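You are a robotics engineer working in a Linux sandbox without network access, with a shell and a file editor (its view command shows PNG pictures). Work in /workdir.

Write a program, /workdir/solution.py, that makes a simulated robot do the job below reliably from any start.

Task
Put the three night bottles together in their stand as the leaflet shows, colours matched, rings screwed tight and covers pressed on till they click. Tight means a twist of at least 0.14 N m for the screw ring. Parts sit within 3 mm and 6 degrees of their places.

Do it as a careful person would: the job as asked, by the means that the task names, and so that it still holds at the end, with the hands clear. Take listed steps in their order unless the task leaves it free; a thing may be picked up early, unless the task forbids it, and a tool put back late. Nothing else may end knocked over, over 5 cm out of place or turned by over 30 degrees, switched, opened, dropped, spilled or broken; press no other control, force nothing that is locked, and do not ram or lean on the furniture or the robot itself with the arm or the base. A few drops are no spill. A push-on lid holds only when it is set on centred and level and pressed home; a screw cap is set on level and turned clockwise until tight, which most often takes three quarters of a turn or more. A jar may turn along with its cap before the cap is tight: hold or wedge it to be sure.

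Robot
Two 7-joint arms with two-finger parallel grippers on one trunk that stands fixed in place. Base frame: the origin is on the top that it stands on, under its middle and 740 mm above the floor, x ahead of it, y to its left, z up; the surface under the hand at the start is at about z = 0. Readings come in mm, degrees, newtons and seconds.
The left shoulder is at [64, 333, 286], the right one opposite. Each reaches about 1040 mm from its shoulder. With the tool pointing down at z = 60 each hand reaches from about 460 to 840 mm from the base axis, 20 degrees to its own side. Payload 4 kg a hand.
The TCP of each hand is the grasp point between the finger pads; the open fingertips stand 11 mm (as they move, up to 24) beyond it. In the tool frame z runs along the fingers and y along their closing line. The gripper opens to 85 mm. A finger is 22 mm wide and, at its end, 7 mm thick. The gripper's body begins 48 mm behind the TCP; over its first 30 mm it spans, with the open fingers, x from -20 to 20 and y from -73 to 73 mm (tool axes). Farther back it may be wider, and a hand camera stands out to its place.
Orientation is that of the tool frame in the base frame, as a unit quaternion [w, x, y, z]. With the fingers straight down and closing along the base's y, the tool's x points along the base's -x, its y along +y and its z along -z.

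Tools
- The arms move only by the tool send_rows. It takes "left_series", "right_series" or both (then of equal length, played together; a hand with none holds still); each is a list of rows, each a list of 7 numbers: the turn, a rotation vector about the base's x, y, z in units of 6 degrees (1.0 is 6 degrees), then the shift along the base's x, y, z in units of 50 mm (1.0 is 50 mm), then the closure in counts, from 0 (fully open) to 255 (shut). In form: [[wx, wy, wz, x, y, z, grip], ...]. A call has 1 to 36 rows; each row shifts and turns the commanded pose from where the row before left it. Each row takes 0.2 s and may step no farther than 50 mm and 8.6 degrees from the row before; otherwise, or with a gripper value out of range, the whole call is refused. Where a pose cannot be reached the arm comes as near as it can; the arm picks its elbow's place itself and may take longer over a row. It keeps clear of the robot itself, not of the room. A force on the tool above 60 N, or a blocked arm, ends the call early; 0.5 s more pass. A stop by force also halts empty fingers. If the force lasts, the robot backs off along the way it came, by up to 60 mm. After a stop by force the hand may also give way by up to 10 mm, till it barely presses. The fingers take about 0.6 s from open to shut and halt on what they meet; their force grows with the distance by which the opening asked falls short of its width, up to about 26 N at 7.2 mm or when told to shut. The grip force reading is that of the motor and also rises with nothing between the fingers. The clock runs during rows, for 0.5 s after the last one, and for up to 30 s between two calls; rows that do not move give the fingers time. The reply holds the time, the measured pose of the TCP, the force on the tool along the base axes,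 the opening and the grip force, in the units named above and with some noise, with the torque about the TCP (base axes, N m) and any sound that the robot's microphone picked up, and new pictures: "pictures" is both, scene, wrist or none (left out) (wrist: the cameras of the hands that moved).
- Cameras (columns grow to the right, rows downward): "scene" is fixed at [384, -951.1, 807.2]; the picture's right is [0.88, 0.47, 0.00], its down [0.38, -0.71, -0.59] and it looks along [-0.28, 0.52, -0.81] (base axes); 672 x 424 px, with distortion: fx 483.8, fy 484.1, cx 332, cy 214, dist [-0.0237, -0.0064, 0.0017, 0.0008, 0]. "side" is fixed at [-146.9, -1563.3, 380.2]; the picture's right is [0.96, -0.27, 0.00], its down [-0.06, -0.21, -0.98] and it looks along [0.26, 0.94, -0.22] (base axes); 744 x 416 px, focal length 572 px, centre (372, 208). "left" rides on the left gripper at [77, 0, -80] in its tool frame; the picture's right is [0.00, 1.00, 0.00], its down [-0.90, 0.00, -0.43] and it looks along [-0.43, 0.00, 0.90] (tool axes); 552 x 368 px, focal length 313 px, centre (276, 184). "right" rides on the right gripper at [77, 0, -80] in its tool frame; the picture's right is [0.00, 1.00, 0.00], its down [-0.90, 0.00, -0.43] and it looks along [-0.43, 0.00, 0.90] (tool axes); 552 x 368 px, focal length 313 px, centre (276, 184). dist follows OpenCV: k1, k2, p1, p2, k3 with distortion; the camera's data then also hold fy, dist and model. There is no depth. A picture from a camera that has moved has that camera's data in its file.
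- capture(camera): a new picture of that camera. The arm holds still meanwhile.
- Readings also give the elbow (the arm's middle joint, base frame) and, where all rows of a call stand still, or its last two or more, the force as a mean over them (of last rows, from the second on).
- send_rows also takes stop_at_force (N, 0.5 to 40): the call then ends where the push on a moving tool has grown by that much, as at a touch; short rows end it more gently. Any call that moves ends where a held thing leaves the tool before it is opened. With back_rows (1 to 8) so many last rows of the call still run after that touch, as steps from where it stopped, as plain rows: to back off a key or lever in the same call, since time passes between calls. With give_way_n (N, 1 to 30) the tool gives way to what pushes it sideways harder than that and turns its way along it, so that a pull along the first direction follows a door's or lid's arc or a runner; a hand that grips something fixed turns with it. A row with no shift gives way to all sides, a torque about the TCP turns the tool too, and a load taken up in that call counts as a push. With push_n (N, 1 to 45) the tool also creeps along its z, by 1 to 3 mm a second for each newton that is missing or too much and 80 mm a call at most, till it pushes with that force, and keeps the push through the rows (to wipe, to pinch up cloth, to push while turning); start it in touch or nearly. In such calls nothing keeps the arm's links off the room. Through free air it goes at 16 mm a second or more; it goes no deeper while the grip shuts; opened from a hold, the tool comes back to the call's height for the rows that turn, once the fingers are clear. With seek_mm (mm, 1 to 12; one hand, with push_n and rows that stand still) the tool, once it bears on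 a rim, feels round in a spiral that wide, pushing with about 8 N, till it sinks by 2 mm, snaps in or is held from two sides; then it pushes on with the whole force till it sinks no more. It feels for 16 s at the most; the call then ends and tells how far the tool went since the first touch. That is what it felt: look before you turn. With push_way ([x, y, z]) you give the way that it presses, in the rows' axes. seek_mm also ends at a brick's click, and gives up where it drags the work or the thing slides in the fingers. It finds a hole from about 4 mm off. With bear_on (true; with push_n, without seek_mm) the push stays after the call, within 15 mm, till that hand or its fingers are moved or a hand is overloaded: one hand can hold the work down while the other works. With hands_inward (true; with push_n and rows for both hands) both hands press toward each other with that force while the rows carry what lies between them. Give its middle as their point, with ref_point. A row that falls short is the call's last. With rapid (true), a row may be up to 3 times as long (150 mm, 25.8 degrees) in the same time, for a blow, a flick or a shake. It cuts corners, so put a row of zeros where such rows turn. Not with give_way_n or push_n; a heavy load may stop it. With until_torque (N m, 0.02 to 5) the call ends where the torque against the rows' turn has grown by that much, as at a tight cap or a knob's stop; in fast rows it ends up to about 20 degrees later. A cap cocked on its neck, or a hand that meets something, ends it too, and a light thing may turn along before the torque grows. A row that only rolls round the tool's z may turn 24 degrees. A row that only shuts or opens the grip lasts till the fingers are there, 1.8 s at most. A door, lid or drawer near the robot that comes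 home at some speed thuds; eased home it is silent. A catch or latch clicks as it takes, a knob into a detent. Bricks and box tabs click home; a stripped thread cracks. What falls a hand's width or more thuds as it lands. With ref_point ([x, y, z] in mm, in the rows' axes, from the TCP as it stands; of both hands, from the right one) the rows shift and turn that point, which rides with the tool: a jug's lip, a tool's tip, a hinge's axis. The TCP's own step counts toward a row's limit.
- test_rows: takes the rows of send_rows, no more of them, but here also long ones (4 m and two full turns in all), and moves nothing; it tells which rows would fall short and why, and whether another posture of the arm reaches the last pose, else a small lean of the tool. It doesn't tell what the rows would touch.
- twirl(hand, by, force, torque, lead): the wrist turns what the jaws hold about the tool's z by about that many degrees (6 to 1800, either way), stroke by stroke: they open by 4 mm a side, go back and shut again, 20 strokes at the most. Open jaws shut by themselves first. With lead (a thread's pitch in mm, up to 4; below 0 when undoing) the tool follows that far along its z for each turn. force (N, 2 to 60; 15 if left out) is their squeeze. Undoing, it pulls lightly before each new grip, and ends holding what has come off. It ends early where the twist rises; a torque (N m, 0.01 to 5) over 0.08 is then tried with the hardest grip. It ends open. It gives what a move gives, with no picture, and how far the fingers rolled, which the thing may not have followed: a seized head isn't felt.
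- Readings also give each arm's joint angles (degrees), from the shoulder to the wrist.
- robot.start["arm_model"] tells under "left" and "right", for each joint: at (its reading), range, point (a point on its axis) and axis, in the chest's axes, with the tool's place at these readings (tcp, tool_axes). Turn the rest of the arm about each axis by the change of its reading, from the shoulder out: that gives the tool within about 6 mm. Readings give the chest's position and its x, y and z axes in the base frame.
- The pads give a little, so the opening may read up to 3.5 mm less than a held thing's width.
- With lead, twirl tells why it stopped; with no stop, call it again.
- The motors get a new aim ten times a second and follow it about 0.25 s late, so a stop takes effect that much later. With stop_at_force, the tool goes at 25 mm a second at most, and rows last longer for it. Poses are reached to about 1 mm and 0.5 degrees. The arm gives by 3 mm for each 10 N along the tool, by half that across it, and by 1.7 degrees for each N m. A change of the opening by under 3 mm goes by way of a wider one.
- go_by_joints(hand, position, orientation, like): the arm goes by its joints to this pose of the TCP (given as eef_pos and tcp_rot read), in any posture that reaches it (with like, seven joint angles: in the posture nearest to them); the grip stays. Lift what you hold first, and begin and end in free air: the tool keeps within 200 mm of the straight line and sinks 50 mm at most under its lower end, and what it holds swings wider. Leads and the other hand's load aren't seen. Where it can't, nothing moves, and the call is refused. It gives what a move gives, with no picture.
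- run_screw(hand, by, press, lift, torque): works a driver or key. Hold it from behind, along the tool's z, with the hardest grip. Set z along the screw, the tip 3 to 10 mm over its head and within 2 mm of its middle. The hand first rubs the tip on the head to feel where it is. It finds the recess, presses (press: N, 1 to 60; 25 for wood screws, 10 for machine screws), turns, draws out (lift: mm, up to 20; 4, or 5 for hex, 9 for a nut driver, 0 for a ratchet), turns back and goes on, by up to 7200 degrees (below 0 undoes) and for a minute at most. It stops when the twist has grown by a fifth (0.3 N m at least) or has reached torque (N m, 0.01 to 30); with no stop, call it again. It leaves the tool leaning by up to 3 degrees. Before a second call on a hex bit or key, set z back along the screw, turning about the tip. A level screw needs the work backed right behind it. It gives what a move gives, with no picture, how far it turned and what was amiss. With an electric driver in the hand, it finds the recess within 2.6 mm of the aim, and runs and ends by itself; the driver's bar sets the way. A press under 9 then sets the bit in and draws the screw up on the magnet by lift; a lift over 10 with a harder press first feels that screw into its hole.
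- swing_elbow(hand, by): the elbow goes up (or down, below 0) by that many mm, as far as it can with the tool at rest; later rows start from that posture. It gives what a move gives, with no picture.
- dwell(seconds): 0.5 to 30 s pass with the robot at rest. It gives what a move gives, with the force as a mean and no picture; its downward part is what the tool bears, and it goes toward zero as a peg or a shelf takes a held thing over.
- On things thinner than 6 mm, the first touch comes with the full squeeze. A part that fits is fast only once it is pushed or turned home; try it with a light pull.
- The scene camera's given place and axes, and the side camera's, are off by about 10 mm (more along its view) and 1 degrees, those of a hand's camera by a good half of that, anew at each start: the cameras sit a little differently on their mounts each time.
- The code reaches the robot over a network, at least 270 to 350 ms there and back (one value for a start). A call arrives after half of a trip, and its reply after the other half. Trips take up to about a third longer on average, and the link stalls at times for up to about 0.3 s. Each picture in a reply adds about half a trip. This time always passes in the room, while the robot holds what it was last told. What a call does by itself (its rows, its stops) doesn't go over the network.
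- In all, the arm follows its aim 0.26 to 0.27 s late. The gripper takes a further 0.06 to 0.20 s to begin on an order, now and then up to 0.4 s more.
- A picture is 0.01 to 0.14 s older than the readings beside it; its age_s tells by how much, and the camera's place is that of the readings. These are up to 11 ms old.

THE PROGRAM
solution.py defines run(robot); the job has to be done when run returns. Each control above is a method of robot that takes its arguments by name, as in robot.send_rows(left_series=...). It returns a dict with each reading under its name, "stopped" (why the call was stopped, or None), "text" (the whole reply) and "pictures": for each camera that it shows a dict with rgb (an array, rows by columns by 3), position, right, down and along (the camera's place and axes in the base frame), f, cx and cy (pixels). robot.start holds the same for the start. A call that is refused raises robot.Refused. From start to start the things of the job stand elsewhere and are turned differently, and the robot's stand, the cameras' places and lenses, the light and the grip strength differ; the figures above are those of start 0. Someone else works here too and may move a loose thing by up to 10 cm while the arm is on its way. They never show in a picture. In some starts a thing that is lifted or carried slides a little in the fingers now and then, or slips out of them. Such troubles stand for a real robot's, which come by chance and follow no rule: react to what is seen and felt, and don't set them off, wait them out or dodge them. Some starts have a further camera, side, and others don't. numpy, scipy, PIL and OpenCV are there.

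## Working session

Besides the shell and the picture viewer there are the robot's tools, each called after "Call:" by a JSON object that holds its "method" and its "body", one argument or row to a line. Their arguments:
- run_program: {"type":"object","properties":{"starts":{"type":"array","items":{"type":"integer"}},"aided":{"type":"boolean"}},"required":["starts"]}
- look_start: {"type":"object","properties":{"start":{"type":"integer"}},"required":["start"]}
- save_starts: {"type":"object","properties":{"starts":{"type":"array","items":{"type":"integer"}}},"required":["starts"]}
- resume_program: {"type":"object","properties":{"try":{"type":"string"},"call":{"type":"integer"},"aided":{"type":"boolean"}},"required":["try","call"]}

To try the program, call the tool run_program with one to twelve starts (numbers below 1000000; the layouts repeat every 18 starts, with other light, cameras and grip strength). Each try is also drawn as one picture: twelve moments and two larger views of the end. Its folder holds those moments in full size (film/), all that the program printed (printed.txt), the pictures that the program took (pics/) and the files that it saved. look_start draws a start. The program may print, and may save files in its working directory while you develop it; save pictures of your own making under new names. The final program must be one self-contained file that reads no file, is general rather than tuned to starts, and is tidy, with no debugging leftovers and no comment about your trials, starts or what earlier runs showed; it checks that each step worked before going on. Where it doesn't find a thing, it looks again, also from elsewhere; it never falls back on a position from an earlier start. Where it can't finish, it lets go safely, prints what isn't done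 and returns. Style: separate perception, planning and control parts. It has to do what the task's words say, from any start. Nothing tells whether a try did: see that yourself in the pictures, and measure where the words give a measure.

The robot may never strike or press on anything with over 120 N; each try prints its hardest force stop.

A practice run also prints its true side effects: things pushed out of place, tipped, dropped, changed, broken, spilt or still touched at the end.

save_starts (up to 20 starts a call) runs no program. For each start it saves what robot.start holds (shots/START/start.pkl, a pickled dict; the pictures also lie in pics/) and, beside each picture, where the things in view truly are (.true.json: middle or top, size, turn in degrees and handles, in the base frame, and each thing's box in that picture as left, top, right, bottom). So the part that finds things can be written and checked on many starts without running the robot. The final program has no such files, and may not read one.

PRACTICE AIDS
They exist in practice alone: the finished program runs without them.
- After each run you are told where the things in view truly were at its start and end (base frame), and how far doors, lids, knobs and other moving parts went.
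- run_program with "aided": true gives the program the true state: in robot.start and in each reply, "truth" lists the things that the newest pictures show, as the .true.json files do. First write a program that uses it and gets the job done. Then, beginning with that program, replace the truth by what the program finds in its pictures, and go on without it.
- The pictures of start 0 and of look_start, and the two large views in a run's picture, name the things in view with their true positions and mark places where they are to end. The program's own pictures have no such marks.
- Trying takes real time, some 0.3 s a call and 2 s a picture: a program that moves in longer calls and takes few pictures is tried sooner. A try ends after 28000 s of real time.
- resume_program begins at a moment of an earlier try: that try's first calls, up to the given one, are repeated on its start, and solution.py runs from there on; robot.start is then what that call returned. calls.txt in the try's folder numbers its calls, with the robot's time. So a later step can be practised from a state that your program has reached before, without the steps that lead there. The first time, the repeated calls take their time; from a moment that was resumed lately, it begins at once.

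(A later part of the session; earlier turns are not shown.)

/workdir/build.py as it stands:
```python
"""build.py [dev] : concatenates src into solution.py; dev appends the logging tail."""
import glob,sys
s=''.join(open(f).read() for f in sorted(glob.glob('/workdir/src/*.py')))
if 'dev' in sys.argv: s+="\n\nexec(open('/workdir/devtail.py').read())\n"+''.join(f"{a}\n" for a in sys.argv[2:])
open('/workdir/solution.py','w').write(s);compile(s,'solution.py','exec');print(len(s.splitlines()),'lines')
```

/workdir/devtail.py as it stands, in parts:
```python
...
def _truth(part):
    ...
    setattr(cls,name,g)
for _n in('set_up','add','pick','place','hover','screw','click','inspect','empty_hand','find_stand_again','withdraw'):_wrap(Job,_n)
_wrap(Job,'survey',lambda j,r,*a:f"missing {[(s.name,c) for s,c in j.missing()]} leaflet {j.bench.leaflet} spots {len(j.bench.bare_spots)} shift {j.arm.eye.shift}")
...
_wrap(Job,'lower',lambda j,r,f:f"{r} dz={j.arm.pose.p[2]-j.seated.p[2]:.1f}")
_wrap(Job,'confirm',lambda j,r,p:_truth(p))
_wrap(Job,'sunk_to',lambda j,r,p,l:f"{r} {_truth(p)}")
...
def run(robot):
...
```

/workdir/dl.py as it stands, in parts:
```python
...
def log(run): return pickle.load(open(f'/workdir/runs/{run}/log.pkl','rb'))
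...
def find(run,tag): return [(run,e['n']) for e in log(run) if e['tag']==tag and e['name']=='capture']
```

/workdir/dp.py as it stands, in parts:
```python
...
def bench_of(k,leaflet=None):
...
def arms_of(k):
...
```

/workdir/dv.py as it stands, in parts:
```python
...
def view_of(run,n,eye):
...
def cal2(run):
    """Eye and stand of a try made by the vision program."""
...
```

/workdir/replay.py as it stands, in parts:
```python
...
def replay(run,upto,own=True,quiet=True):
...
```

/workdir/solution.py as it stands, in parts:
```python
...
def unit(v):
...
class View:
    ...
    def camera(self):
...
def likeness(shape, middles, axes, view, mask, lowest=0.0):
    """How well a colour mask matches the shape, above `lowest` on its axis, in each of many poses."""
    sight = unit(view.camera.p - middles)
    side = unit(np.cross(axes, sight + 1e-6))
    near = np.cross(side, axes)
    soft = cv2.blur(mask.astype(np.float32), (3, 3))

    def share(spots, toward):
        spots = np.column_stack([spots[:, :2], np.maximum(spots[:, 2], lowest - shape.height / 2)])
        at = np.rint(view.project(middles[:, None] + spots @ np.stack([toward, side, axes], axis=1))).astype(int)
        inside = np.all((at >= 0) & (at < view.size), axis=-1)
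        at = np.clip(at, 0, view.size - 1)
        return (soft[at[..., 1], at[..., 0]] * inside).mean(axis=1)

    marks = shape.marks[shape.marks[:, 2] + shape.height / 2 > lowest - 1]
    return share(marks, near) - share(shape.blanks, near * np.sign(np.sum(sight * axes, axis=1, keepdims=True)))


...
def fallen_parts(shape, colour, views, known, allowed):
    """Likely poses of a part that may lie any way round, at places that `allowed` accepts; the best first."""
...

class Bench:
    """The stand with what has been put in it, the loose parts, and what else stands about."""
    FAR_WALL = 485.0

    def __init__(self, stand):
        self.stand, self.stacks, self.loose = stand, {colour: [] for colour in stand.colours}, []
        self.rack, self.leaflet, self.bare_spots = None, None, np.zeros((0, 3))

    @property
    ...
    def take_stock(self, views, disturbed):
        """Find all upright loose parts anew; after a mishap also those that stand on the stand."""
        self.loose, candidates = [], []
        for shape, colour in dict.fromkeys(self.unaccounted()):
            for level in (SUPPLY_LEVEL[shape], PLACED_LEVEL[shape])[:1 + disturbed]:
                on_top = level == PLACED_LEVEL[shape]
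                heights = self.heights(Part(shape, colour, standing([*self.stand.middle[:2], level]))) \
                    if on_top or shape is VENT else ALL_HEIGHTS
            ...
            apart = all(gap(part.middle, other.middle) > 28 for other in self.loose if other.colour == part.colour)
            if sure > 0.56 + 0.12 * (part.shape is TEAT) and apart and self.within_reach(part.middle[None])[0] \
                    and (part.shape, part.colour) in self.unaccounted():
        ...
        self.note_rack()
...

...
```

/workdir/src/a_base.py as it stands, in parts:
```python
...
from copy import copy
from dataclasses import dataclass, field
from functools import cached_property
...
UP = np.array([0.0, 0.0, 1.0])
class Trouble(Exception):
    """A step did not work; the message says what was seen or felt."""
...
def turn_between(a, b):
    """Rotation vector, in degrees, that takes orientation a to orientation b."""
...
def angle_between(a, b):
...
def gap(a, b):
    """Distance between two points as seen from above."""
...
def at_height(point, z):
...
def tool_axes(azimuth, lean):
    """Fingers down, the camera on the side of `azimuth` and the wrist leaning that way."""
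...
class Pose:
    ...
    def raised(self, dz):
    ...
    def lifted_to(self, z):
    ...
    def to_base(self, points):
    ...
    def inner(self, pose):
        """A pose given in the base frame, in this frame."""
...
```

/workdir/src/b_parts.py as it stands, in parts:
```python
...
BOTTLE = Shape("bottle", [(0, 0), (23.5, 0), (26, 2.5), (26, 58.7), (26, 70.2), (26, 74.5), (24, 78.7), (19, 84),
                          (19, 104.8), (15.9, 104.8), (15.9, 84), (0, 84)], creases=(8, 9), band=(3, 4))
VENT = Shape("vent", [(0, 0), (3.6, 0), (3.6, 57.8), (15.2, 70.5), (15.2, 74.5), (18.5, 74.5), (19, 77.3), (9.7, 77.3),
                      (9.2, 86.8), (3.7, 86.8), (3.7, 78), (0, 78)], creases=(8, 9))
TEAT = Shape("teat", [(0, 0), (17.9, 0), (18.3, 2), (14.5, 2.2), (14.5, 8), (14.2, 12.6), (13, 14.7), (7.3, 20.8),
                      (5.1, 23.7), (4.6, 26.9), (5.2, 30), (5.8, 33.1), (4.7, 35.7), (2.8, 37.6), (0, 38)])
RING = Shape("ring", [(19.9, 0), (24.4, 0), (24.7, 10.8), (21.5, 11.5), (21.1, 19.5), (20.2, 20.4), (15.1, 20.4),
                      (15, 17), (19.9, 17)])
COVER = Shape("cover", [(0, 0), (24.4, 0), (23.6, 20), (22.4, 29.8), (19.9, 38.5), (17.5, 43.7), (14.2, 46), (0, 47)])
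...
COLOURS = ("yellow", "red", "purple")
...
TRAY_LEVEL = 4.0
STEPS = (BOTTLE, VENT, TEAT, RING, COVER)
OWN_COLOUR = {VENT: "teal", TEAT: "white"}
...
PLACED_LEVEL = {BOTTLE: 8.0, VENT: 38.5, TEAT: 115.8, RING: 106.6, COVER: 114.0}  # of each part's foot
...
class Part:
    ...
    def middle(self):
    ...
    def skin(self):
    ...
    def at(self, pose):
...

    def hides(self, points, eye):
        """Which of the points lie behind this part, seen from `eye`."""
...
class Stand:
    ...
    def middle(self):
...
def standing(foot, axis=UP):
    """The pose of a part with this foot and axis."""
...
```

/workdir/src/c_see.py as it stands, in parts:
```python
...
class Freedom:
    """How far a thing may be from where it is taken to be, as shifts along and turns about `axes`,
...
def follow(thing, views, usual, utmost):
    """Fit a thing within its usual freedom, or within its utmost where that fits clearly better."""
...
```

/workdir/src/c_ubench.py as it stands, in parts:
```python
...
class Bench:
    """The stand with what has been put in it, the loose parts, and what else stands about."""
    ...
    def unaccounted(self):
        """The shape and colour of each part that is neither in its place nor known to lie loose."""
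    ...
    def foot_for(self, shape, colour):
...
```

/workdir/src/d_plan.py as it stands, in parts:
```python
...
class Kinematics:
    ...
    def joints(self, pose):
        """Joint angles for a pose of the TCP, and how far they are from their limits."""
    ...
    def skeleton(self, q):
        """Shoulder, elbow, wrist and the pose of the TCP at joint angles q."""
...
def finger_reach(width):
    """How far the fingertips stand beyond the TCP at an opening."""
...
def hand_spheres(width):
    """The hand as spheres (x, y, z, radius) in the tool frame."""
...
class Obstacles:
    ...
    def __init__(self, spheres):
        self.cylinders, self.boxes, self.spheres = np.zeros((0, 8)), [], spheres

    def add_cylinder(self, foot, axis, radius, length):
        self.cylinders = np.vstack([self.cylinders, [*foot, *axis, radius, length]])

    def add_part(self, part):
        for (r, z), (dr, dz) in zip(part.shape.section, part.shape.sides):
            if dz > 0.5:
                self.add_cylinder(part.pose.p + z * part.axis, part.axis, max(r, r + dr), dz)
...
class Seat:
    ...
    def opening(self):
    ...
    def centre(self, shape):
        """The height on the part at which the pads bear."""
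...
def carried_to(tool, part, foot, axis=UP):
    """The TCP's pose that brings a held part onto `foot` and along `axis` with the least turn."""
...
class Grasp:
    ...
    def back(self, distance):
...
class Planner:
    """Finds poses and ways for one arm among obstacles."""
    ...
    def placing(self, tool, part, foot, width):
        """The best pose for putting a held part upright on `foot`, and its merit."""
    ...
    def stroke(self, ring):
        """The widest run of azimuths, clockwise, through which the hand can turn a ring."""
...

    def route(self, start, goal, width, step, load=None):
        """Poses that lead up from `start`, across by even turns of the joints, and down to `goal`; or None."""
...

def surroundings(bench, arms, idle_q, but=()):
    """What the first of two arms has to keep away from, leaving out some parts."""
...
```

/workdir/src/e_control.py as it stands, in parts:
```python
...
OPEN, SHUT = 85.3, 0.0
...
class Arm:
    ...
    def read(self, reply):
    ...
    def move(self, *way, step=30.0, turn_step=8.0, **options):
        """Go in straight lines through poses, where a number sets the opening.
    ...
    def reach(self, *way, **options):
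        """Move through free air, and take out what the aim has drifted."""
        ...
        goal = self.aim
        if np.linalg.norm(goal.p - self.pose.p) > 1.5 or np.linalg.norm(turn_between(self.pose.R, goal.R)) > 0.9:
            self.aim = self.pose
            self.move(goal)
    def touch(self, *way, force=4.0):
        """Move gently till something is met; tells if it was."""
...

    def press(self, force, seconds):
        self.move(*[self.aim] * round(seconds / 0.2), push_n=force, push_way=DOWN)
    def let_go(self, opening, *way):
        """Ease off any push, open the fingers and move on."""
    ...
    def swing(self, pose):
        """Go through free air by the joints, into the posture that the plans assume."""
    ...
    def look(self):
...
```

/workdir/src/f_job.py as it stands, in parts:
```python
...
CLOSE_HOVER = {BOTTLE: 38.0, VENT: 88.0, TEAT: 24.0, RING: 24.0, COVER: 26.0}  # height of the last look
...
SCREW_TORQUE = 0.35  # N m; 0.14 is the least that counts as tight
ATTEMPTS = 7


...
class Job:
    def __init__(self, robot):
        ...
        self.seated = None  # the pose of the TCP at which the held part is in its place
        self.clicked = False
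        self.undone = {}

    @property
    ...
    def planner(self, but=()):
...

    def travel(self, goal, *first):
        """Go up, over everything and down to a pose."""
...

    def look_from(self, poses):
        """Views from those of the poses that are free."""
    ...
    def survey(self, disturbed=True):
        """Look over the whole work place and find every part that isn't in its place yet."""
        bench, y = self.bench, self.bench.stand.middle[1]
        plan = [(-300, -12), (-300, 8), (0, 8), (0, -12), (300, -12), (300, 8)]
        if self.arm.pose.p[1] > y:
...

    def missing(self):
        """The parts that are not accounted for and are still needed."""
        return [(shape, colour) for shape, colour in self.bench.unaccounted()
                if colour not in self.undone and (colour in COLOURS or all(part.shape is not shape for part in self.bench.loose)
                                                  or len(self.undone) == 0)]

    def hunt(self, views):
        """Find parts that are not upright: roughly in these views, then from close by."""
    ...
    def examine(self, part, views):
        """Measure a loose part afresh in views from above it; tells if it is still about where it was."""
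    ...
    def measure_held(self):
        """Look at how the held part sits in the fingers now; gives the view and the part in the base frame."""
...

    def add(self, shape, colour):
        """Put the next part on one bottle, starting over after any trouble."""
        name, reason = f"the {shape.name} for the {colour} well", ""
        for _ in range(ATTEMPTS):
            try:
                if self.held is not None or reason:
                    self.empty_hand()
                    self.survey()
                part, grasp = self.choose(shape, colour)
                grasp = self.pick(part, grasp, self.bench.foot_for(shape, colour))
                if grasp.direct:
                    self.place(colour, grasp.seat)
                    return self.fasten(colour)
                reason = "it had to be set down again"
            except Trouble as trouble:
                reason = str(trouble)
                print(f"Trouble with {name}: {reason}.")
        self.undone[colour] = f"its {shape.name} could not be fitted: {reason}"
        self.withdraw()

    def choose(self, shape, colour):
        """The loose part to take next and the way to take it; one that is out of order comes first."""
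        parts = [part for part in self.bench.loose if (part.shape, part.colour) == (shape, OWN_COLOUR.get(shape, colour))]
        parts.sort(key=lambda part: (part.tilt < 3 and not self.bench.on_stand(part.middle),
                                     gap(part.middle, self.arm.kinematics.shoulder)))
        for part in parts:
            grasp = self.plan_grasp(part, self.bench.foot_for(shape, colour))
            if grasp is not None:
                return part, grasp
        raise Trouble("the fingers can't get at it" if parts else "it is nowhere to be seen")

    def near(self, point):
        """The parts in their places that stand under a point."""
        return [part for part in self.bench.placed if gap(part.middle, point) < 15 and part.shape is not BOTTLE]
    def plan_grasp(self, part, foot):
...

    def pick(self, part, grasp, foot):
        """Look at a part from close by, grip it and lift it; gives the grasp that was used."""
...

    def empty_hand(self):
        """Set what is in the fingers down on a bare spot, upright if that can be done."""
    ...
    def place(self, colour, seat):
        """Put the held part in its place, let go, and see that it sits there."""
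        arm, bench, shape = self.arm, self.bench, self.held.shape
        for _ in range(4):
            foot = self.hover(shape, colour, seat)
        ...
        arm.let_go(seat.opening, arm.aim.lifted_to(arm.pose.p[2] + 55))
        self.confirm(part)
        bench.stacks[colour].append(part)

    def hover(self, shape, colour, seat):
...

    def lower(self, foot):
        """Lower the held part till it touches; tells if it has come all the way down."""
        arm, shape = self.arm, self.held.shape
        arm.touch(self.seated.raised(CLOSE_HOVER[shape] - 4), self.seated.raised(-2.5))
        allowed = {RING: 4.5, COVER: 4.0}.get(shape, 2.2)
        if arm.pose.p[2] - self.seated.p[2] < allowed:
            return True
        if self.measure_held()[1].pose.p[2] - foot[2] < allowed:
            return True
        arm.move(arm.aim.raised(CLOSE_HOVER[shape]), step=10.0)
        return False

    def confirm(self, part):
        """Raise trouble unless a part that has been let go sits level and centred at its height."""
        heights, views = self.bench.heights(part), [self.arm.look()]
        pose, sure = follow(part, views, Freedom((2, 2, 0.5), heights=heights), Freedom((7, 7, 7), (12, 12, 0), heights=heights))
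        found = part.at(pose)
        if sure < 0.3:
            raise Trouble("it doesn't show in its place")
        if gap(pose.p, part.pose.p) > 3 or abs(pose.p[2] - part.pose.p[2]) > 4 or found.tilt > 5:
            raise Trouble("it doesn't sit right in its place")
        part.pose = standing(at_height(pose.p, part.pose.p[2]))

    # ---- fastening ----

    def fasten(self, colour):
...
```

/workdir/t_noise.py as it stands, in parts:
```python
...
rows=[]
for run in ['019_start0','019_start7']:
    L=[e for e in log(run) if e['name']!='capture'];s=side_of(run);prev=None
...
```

```bash
cd /workdir && cat > ed.py <<'E'
def ed(name,*pairs):
    import glob
    p=glob.glob(f'/workdir/src/{name}*.py')[0];s=open(p).read()
    for a,b in zip(pairs[::2],pairs[1::2]):
        assert s.count(a)==1,(s.count(a),a);s=s.replace(a,b)
    open(p,'w').write(s)
def between(name,first,last,new):
    import glob
    p=glob.glob(f'/workdir/src/{name}*.py')[0];s=open(p).read()
    assert s.count(first)==1,first;i=s.index(first);j=s.index(last,i+1);open(p,'w').write(s[:i]+new+s[j:])
E
python3 - <<'E'
from ed import *
ed('b_',"""[(0, 0), (17.9, 0), (18.3, 2), (14.5, 2.2), (14.5, 8), (14.2, 12.6), (13, 14.7), (7.3, 20.8),
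                      (5.1, 23.7), (4.6, 26.9), (5.2, 30), (5.8, 33.1), (4.7, 35.7), (2.8, 37.6), (0, 38)])""",
"""[(0, 0), (18.15, 0), (18.3, 2.25), (14.5, 2.25), (14.5, 8), (14.2, 12.6), (13, 14.7), (7.3, 20.8),
                      (5.1, 23.7), (4.6, 26.9), (5.2, 30), (5.8, 33.1), (4.7, 35.7), (2.8, 37.6), (0, 38)], creases=(2, 3))""")
between('d_','    def route(','def surroundings(','''    def short_of_wall(self, pose):
        """A pose, drawn back as far as it takes to keep the hand and the wrist off the far wall."""
        hand = hand_spheres(85)
        excess = (pose.to_base(hand[:, :3])[:, 0] + hand[:, 3]).max() - (Bench.FAR_WALL - 25)
        return Pose(pose.p - [max(excess, 0), 0, 0], pose.R)

    def crossing(self, a, b):
        """Poses between two others, along which the joints turn evenly."""
        ends = [self.kinematics.joints(pose)[0] for pose in (a, b)]
        count = int(max(np.abs(ends[1] - ends[0]).max() / 12, gap(a.p, b.p) / 50)) + 2
        way = [self.kinematics.skeleton(q)[3] for q in np.linspace(*ends, count)]
        return [self.short_of_wall(pose.lifted_to(z)) for pose, z in zip(way, np.linspace(a.p[2], b.p[2], count))][1:-1]

    def route(self, start, goal, width, load=None):
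        """Poses that lead up from `start`, across above all parts, and down to `goal`; or None."""
        carried = load if load is not None else [[0, 0, finger_reach(width)]]
        best, most = None, np.clip(self.room(start, width), -30, 0) - 3
        for z in range(140, 400, 20):
            a, b = (pose.lifted_to(max(z, pose.p[2])) for pose in (start, goal))
            way = [a, *self.crossing(a, b), b]
            room = min(pose.to_base(carried)[:, 2].min() for pose in way) - self.obstacles.highest
            if room > 0:
                room = min(room, *(self.room(pose, width, load=load) for pose in way[1:]))
                if room > most + 1:
                    best, most = [*way, goal], room
            if most > 14:
                break
        return best


''')
ed('d_',"""        self.cylinders, self.boxes, self.spheres = np.zeros((0, 8)), [], spheres
""","""        self.cylinders, self.boxes, self.spheres = np.zeros((0, 8)), [], spheres
        self.highest = TRAY_LEVEL + BOTTLE.height  # of the parts
""","""    def add_part(self, part):
""","""    def add_part(self, part):
        self.highest = max(self.highest, part.skin[:, 2].max())
""")
ed('e_',"""        if np.linalg.norm(goal.p - self.pose.p) > 1.5 or np.linalg.norm(turn_between(self.pose.R, goal.R)) > 0.9:
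""","""        if np.linalg.norm(goal.p - self.pose.p) > 3 or np.linalg.norm(turn_between(self.pose.R, goal.R)) > 1.5:
""",'''    def press(self''','''    def home_in(self, *way, force=4.0):
        """Like `touch`, with the last stretch counted from where the hand is measured to be before it."""
        if self.touch(*way[:-1], force=force):
            return True
        self.aim = self.pose
        return self.touch(way[-1], force=force)

    def press(self''')
between('f_','    def travel(','    def look_from(','''    def travel(self, goal, opening=None):
        """Go up, over everything and down to a pose, and there set the opening."""
        arm, loaded = self.arm, self.held is not None
        way = self.planner().route(arm.aim, goal, arm.width, self.held.skin if loaded else None)
        if way is None:
            raise Trouble("there is no free way for the arm")
        arm.reach(*way, arm.opening if opening is None else opening, step=28.0 if loaded else 48.0)
        if not loaded and np.abs(arm.q - arm.kinematics.joints(goal)[0]).max() > 50 and goal.p[2] > 250:
            arm.swing(goal)

''')
between('f_','    def add(','    def choose(','''    def add(self, shape, colour):
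        """Put the next part on one bottle, starting over after any trouble."""
        reason = None
        for _ in range(ATTEMPTS):
            try:
                if self.unsure or self.held is not None:
                    self.empty_hand()
                    self.survey()
                if self.fit(shape, colour):
                    return self.fasten(colour)
                reason = "it can't be gripped the right way round"
            except Trouble as trouble:
                reason, self.unsure = str(trouble), True
                print(f"Trouble with the {shape.name} for the {colour} well: {reason}.")
        self.undone[colour] = f"its {shape.name} could not be fitted: {reason}"

    def fit(self, shape, colour):
        """Take the next part and put it in its place; tells if it is there, as it may have to be turned over first."""
        bench, self.clicked = self.bench, False
        part, grasp = self.choose(shape, colour)
        grasp = self.look_closely(part, grasp, bench.foot_for(shape, colour))
        if part.sits_on(bench.foot_for(shape, colour)):
            bench.loose.remove(part)
        else:
            self.pick(part, grasp)
            if not grasp.direct:
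                return False
            part = self.place(colour, grasp.seat)
        part.pose = standing(at_height(part.pose.p, PLACED_LEVEL[shape]))
        bench.stacks[colour].append(part)
        return True

''')
between('f_','    def pick(','    def empty_hand(','''    def look_closely(self, part, grasp, foot):
        """Bring the open fingers near a part and measure it; gives the grasp, fitted to where the part is."""
        arm = self.arm
        for _ in range(3):
            planned = copy(part)
            self.travel(grasp.back(55).raised(90), grasp.seat.opening)
            views = [arm.look()]
            arm.move(grasp.back(55))
            if not self.examine(part, views + [arm.look()]):
                raise Trouble("it is no longer where it was")
            if np.linalg.norm(part.middle - planned.middle) < 4 and angle_between(part.axis, planned.axis) < 8:
                return replace(grasp, pose=carried_to(grasp.pose, planned, part.pose.p, part.axis))
            grasp = self.plan_grasp(part, foot)
            if grasp is None:
                raise Trouble("the fingers can't get at it")
        raise Trouble("it doesn't keep still")

    def pick(self, part, grasp):
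        """Grip a part and lift it a little."""
        arm = self.arm
        if arm.home_in(grasp.back(48), grasp.back(10), grasp.pose, force=5.0) \\
                and np.linalg.norm(arm.pose.p - grasp.pose.p) > 3:
            arm.move(grasp.back(55))
            raise Trouble("the fingers met something on the way down")
        arm.move(SHUT)
        if abs(arm.width - grasp.seat.width) > 4:
            reason = f"the fingers closed to {arm.width:.0f} mm"
            arm.let_go(grasp.seat.opening, grasp.back(55))
            raise Trouble(reason)
        self.held = part.at(arm.pose.inner(part.pose))
        self.held.pose.p[1] -= self.held.pose.to_base([0, 0, grasp.seat.centre(part.shape)])[1]
        self.bench.loose.remove(part)
        arm.move(arm.aim.raised(15), step=8.0)

''')
ed('f_','''        """Put the held part in its place, let go, and see that it sits there."""
        arm, bench, shape = self.arm, self.bench, self.held.shape
''','''        """Put the held part in its place and let go; gives the part as it is seen to sit there."""
        arm, shape = self.arm, self.held.shape
''','''        self.confirm(part)
        bench.stacks[colour].append(part)
''','''        return self.confirm(part)
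''',"""        self.clicked = False
        self.undone""","""        self.clicked = False
        self.unsure = False  # whether things may have moved since the last survey
        self.undone""","""        bench, y = self.bench, self.bench.stand.middle[1]
        plan""","""        bench, y, self.unsure = self.bench, self.bench.stand.middle[1], False
        plan""","""ATTEMPTS = 7
""","""SETTLES = {BOTTLE: 2.2, VENT: 2.2, TEAT: 8.0, RING: 4.5, COVER: 4.0}  # how far short of its place a part may stop
ATTEMPTS = 7
""")
between('f_','    def lower(','    # ---- fastening','''    def lower(self, foot):
        """Lower the held part till it touches; tells if it has come all the way down."""
        arm, shape, seated = self.arm, self.held.shape, self.seated
        arm.home_in(seated.raised(CLOSE_HOVER[shape] - 4), seated.raised(13), seated.raised(-2.5))
        if arm.pose.p[2] - seated.p[2] < 2.2:
            return True
        part = self.measure_held()[1]
        if part.pose.p[2] - foot[2] < SETTLES[shape] and gap(part.pose.p, foot) < 2.5 and part.tilt < 4:
            return True
        arm.move(arm.aim.raised(CLOSE_HOVER[shape]), step=10.0)
        return False

    def confirm(self, part):
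        """A part that has just been let go, as it is seen; trouble unless it sits level and centred at its height."""
        heights = self.bench.heights(part)
        pose, sure = follow(part, [self.arm.look()], Freedom((2, 2, 0.5), heights=heights),
                            Freedom((7, 7, 7), (12, 12, 0), heights=heights))
        if sure < 0.3:
            raise Trouble("it doesn't show in its place")
        if not part.at(pose).sits_on(part.pose.p):
            raise Trouble("it doesn't sit right in its place")
        return part.at(pose)

''')
ed('b_','''    def hides(self''','''    def sits_on(self, foot):
        return gap(self.pose.p, foot) < 3 and abs(self.pose.p[2] - foot[2]) < 4 and self.tilt < 5

    def hides(self''')
ed('a_',"from dataclasses import dataclass, field","from dataclasses import dataclass, field, replace")
between('f_','    def missing(','    def hunt(','''    def missing(self):
        """The parts that are not accounted for, less those of bottles that have been given up."""
        return [(shape, colour) for shape, colour in self.bench.unaccounted() if colour not in self.undone]

''')
p='devtail.py';s=open(p).read()
s=s.replace("'pick','place'","'look_closely','pick','place'").replace("lambda j,r,p:_truth(p))","lambda j,r,p:_truth(r))")
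open(p,'w').write(s)
E
cat > t_plan.py <<'E'
from dp import *
import sys
# nominal sequence through the planner in every layout
for k in map(int,sys.argv[1:]):
    B=bench_of(k);K,q=arms_of(k);y=B.stand.middle[1]
    B.leaflet=[np.array([300.,y-420,0]),np.array([330.,y+40,0])]
    if len(B.loose)<15:print(k,'only',len(B.loose));continue
    cur=Pose(np.array([300,y+300,330.]),tool_axes(0,8));out=[];t0=time.time()
    near=lambda pt:[p for p in B.placed if gap(p.middle,pt)<15 and p.shape is not BOTTLE]
    PL=lambda but=():Planner(K[0],surroundings(B,K,q,but))
    for sh,c in product(STEPS,COLOURS):
        part=[p for p in B.loose if (p.shape,p.colour)==(sh,OWN_COLOUR.get(sh,c))][0];foot=B.foot_for(sh,c)
        g=PL([part,*near(foot)]).grasp(part,foot)
        if g is None or not g.direct:out.append(f'NOGRASP {sh.name}');break
        r1=PL().route(cur,g.back(55).raised(90),60);B.loose.remove(part);held=part.at(g.pose.inner(part.pose))
        pose,m=PL(near(foot)).placing(g.pose,part,foot,g.seat.opening)
        clear=max([foot[2]+sh.height]+[o.skin[:,2].max() for o in B.placed])+6-foot[2]
        r2=PL().route(g.pose.raised(15),pose.raised(clear),g.seat.width,held.skin)
        part.pose=standing(foot);B.stacks[c].append(part);cur=pose.raised(55);s=''
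        if sh is RING:run=PL([part,*near(foot)]).stroke(part);s=f's{run[0]-run[-1]:.0f}'
        out.append(f"{sh.name[0]}{angle_between(-g.pose.R[:,2],UP):.0f}/{m:.0f}/{r1 and round(r1[0].p[2])}/{r2 and round(r2[0].p[2])}{s}")
    print(k,*out,round(time.time()-t0))
E
OMP_NUM_THREADS=1 python3 t_plan.py $(seq 0 17)
```

```text
0 b25/12/330/240 b25/12/172/240 b25/12/172/240 v25/5/172/240 v25/5/197/260 v25/5/197/260 t25/9/197/180 t25/9/200/200 t25/9/200/200 r25/11/200/200s108 r25/11/200/200s108 r25/11/200/200s108 c15/12/200/220 c25/12/220/220 c25/12/201/220 14
1 b25/12/330/240 b25/12/172/240 b25/12/172/240 v25/5/172/240 v25/5/197/260 v25/5/197/260 t25/9/197/180 t25/9/200/200 t25/9/200/200 r25/11/200/200s108 r25/11/200/200s108 r25/11/200/200s108 c15/12/200/200 c25/12/200/220 c25/12/201/220 11
2 b25/12/330/240 b25/12/172/240 b25/12/172/240 v25/5/172/240 v25/5/197/260 v25/5/197/260 t25/9/197/180 t25/9/200/200 t25/9/200/200 r25/11/200/200s108 r25/11/200/200s108 r25/11/200/200s108 c15/12/200/220 c25/12/220/220 c25/12/201/220 15
3 b25/12/330/240 b25/12/172/240 b25/12/172/240 v25/5/172/240 v25/5/197/260 v25/5/197/260 t25/9/197/180 t25/9/200/200 t25/9/200/200 r25/11/200/200s108 r25/11/200/200s108 r25/11/200/200s108 c25/12/200/200 c25/12/201/220 c25/12/201/220 11
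4 b25/12/330/240 b25/12/172/240 b25/12/172/240 v25/5/172/240 v25/5/197/260 v25/5/197/260 t25/9/197/180 t25/9/200/200 t25/9/200/200 r25/11/200/200s108 r25/11/200/200s108 r25/11/200/200s108 c25/12/200/200 c25/12/201/220 c25/12/201/220 11
5 b25/12/330/240 b25/12/172/240 b25/12/172/240 v25/5/172/240 v25/5/197/260 v25/5/197/260 t25/9/197/180 t25/9/200/200 t25/9/200/200 r25/11/200/200s108 r25/11/200/200s108 r25/11/200/200s108 c25/12/200/200 c25/12/201/220 c25/12/201/220 11
6 b25/12/330/240 b25/12/172/240 b25/12/172/240 v25/5/172/240 v25/5/197/260 v25/5/197/260 t25/9/197/180 t25/9/200/200 t25/9/200/200 r25/11/200/200s108 r25/11/200/200s108 r25/11/200/200s108 c25/12/200/200 c25/12/220/220 c25/12/201/220 11
7 b25/12/330/240 b25/12/172/240 b25/12/172/240 v25/5/172/240 v25/5/197/260 v25/5/197/260 t25/9/197/180 t25/9/200/200 t25/9/300/200 r25/11/200/200s108 r25/11/200/200s108 r25/11/200/200s108 c25/12/200/200 c25/12/201/220 c25/12/201/220 12
8 b25/12/330/240 b25/12/172/240 b25/12/172/240 v25/5/172/240 v25/5/197/260 v25/5/197/260 t25/9/197/180 t25/9/200/200 t25/9/200/200 r25/11/200/200s108 r25/11/200/200s108 r25/11/200/200s108 c25/12/200/200 c25/12/201/220 c25/12/201/220 12
9 b25/12/330/240 b25/12/172/240 b25/12/172/240 v25/5/172/240 v25/5/197/260 v25/5/197/260 t25/9/197/180 t25/9/200/200 t25/9/200/200 r25/11/200/200s108 r25/11/200/200s108 r25/11/200/200s108 c15/12/200/220 c25/12/220/220 c25/12/201/220 13
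10 b25/12/330/240 b25/12/172/240 b25/12/172/240 v25/5/172/240 v25/5/197/260 v25/5/197/260 t25/9/197/180 t25/9/200/200 t25/9/200/200 r25/11/200/200s108 r25/11/200/200s108 r25/11/200/200s108 c25/12/200/200 c25/12/220/220 c25/12/201/220 12
11 b25/12/330/240 b25/12/172/240 b25/12/172/240 v25/5/172/240 v25/5/197/260 v25/5/197/260 t25/9/197/180 t25/9/200/200 t25/9/200/200 r25/11/200/200s108 r25/11/200/200s108 r25/11/200/200s108 c25/12/200/200 c25/12/201/220 c25/12/201/220 11
12 b25/12/330/240 b25/12/172/240 b25/12/172/240 v25/5/172/240 v25/5/197/260 v25/5/197/260 t25/9/197/180 t25/9/200/200 t25/9/200/200 r25/11/200/200s108 r25/11/200/200s108 r25/11/200/200s108 c25/12/200/200 c25/12/201/220 c25/12/201/220 8
13 b25/12/330/240 b25/12/172/240 b25/12/172/240 v25/5/172/240 v25/5/197/260 v25/5/197/260 t25/9/197/180 t25/9/200/200 t25/9/200/200 r25/11/200/200s108 r25/11/200/200s108 r25/11/200/200s108 c25/12/200/200 c25/12/201/220 c25/12/201/220 7
14 b25/12/330/240 b25/12/172/240 b25/12/172/240 v25/5/172/240 v25/5/197/260 v25/5/197/260 t25/9/197/180 t25/9/200/200 t25/9/200/200 r25/11/200/200s108 r25/11/200/200s108 r25/11/200/200s108 c25/12/200/200 c15/12/201/220 c25/12/200/220 11
15 b25/12/330/240 b25/12/172/240 b25/12/172/240 v25/5/172/240 v25/5/197/260 v25/5/197/260 t25/9/197/180 t25/9/200/200 t25/9/200/200 r25/11/200/200s108 r25/11/200/200s108 r25/11/200/200s108 c25/12/200/200 c25/12/201/220 c25/12/201/220 15
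16 b25/12/330/240 b25/12/172/240 b25/12/172/240 v25/5/172/240 v25/5/197/260 v25/5/197/260 t25/9/197/180 t25/9/200/200 t25/9/200/200 r25/11/200/200s108 r25/11/200/200s108 r25/11/200/200s108 c25/12/200/200 c25/12/201/220 c25/12/201/220 13
17 b25/12/330/240 b25/12/172/240 b25/12/172/240 v25/5/172/240 v25/5/197/260 v25/5/197/260 t25/9/197/180 t25/9/200/200 t25/9/200/200 r25/11/200/200s108 r25/11/200/200s108 r25/11/200/200s108 c15/12/200/200 c25/12/200/220 c25/12/201/220 13
```

```bash
cd /workdir && python3 build.py dev && cat > t_mem.py <<'E'
from replay import *
import resource
log('019_start7');print('base',resource.getrusage(0).ru_maxrss//1024);t0=time.process_time();t1=time.time()
j,G=replay('019_start7',48,quiet=False);print(resource.getrusage(0).ru_maxrss//1024,time.process_time()-t0,time.time()-t1)
E
python3 t_mem.py; sed -n 1,56p runs/019_start7/trace.txt | grep -v "pic " | cut -c1-130; free -m; cat /sys/fs/cgroup/memory.max
```

```text
1737 lines
base 75
1 [2s/3] set_up send  p=[328.5, 151.6, 308.3] F=[0.0, 0.3, 1.1] w=85.3 q3=-43.3  
2 [6s/9] set_up send  p=[329.2, -358.7, 310.9] F=[0.0, 0.0, -0.4] w=85.2 q3=15.9  
3 [14s/22] set_up go_b  p=[299.6, 330.0, 329.8] F=[-0.1, 0.8, 0.5] w=85.3 q3=-3.8  
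4 [24s/37] set_up go_b  p=[300.0, -330.1, 329.7] F=[0.4, -0.5, -0.3] w=85.2 q3=6.7  
5 [26s/40] set_up send  p=[300.0, -330.1, 329.7] F=[0.7, 0.0, -0.1] w=85.2 q3=6.7  
7 [28s/47] set_up send  p=[299.6, 329.9, 329.8] F=[-0.5, 0.0, 0.4] w=85.3 q3=-3.8  
9 [32s/56] set_up go_b  p=[299.5, -561.7, 329.9] F=[0.0, 0.2, -0.7] w=85.2 q3=3.0  
10 [35s/61] set_up send  p=[299.7, 157.0, 327.8] F=[0.1, -1.4, -0.3] w=85.3 q3=-19.7  
11 [36s/63] set_up send  p=[301.1, 155.4, 330.1] F=[-0.8, 0.0, -1.1] w=85.3 q3=-19.7  
13 [40s/72] set_up send  p=[224.6, 187.2, 193.9] F=[-0.2, -0.3, -0.1] w=85.3 q3=-13.4  
14 [41s/75] set_up send  p=[223.4, 189.7, 191.6] F=[0.4, -0.5, 0.3] w=85.3 q3=-13.1  
16 [45s/81] set_up send  p=[193.5, 88.0, 191.6] F=[0.5, -0.8, 0.6] w=85.3 q3=-34.2  
18 [49s/89] set_up send  p=[123.4, 133.0, 203.2] F=[0.7, 0.5, 0.3] w=85.3 q3=-56.7  
19 [53s/95] set_up go_b  p=[123.8, 133.5, 203.6] F=[-1.4, -0.3, -0.3] w=85.3 q3=-7.0  
21 [59s/110] survey send  p=[299.6, -143.8, 328.9] F=[-0.1, 0.7, 0.2] w=85.3 q3=22.0  
22 [60s/112] survey send  p=[299.5, -145.1, 330.0] F=[-0.3, 0.5, -0.1] w=85.3 q3=21.9  
24 [63s/117] survey send  p=[299.5, -145.1, 330.3] F=[1.1, 0.5, 0.1] w=85.3 q3=16.6  
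26 [66s/122] survey send  p=[299.6, 154.9, 331.6] F=[-0.8, 0.6, -0.2] w=85.3 q3=19.8  
27 [68s/125] survey send  p=[300.7, 154.6, 329.6] F=[0.6, 0.5, 0.1] w=85.3 q3=19.9  
29 [70s/130] survey send  p=[299.7, 154.5, 329.5] F=[1.6, -0.2, -0.2] w=85.3 q3=12.9  
31 [74s/136] survey send  p=[300.8, 454.0, 330.4] F=[0.5, 0.4, -0.5] w=85.3 q3=47.7  
32 [74s/138] survey send  p=[299.7, 455.7, 329.6] F=[0.1, -1.0, 0.3] w=85.3 q3=47.7  
33 [79s/144] survey go_b  p=[299.9, 455.4, 330.0] F=[1.0, -0.4, -0.6] w=85.3 q3=1.7  
35 [82s/149] survey send  p=[300.1, 455.5, 330.4] F=[-0.2, 0.3, -0.4] w=85.3 q3=-5.6  
37 [108s/204] hunt send  p=[123.8, 540.7, 237.5] F=[0.2, 0.0, 0.6] w=85.3 q3=33.6  
38 [110s/208] hunt go_b  p=[123.4, 540.1, 236.8] F=[-0.2, 0.6, 0.3] w=85.3 q3=7.4  
40 [114s/215] hunt send  p=[218.8, 557.6, 236.5] F=[0.1, 1.0, 0.4] w=85.3 q3=-19.5  
42 [119s/224] hunt send  p=[235.1, 462.1, 237.0] F=[1.1, -0.1, 0.0] w=85.3 q3=-40.1  
43 [122s/228] hunt go_b  p=[235.2, 462.3, 237.5] F=[0.3, -0.1, 0.4] w=85.3 q3=-1.6  
   # pin_down 0.73 (array([173.2, 503.4,  56.5]), 0)
   # hunt []
   # survey missing [] leaflet [array([ 427.2, -282.5,    0. ]), array([383.3, 177. ,   0. ])] spots 72 shift [-3.4 -1.9 -6.2]
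   # ===== bottle yellow
   # plan_grasp direct=True low=84.5 az=54 lean=25 slant=25
45 [132s/245] pick send  p=[173.8, 503.7, 257.0] F=[-0.7, 0.1, -0.3] w=49.2 q3=22.1  
47 [134s/248] pick send  p=[171.9, 503.2, 165.4] F=[-0.1, 0.3, 0.0] w=49.2 q3=21.8  
   # pin_down 0.56 (array([173.1, 503.2,  56.8]), 0)
   # examine True yellow bottle err=[-0.9 -0.9 -0.2] tilt=0.1/0
49 [139s/255] pick send {'stop_at_force': 5.0} p=[173.1, 503.0, 112.8] F=[0.1, -0.1, -0.5] w=49.2 q3=20.5  
               total        used        free      shared  buff/cache   available
Mem:            3984         390        3356          13         466        3594
Swap:              0           0           0Traceback (most recent call last):
  File "/workdir/t_mem.py", line 4, in <module>
    j,G=replay('019_start7',48,quiet=False);print(resource.getrusage(0).ru_maxrss//1024,time.process_time()-t0,time.time()-t1)
        ~~~~~~^^^^^^^^^^^^^^^^^^^^^^^^^^^^^
  File "/workdir/replay.py", line 23, in replay
    exec(compile(open(f'/workdir/runs/{run}/solution.py' if own else '/workdir/solution.py').read(),'solution.py','exec'),G)
    ~~~~^^^^^^^^^^^^^^^^^^^^^^^^^^^^^^^^^^^^^^^^^^^^^^^^^^^^^^^^^^^^^^^^^^^^^^^^^^^^^^^^^^^^^^^^^^^^^^^^^^^^^^^^^^^^^^^^^^^^
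  File "solution.py", line 1701, in <module>
    part.pose = standing(at_height(pose.p, part.pose.p[2]))
    ^^^^^^^^^^^^^^^^^^^^^^^^^^^^
  File "<string>", line 25, in <module>
  File "<string>", line 12, in _wrap
AttributeError: type object 'Job' has no attribute 'look_closely'
cat: /sys/fs/cgroup/memory.max: No such file or directory
```

```bash
cd /workdir && python3 - <<'E'
from ed import *
ed('c_t','''    sight = unit(view.camera.p - middles)
    side = unit(np.cross(axes, sight + 1e-6))
''','''    if len(middles) > 600:
        return np.concatenate([likeness(shape, middles[i:i + 600], axes[i:i + 600], view, mask, lowest)
                               for i in range(0, len(middles), 600)])
    sight = unit(view.camera.p - middles)
    side = unit(np.cross(axes, sight + 1e-6))
''')
ed('c_u',"""            if sure > 0.56 + 0.12 * (part.shape is TEAT) and apart and""","""            if sure > ENOUGH_CREDIT[part.shape] and apart and""",
'''class Bench:''','''ENOUGH_CREDIT = {BOTTLE: 0.5, VENT: 0.52, TEAT: 0.68, RING: 0.58, COVER: 0.56}


class Bench:''')
E
python3 -c "import threadpoolctl" ; python3 build.py dev; cp solution.py /tmp/s.py; python3 - <<'E'
import sys;sys.path.insert(0,'/workdir')
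from dv import *
import resource
run='019_start7';E,S=cal2(run);V=[view_of(run,n,E) for _,n in find(run,'survey')[:6]];B=Bench(S);print(resource.getrusage(0).ru_maxrss//1024)
t=time.process_time();B.take_stock(V,False);print(len(B.loose),time.process_time()-t,resource.getrusage(0).ru_maxrss//1024)
t=time.process_time();print(len(fallen_parts(BOTTLE,'yellow',V,[],B.within_reach)),time.process_time()-t,resource.getrusage(0).ru_maxrss//1024)
E
```

```text
1793 lines
236
15 29.719979038 274
8 3.356266192999996 274Traceback (most recent call last):
  File "<string>", line 1, in <module>
    import threadpoolctl
ModuleNotFoundError: No module named 'threadpoolctl'
```

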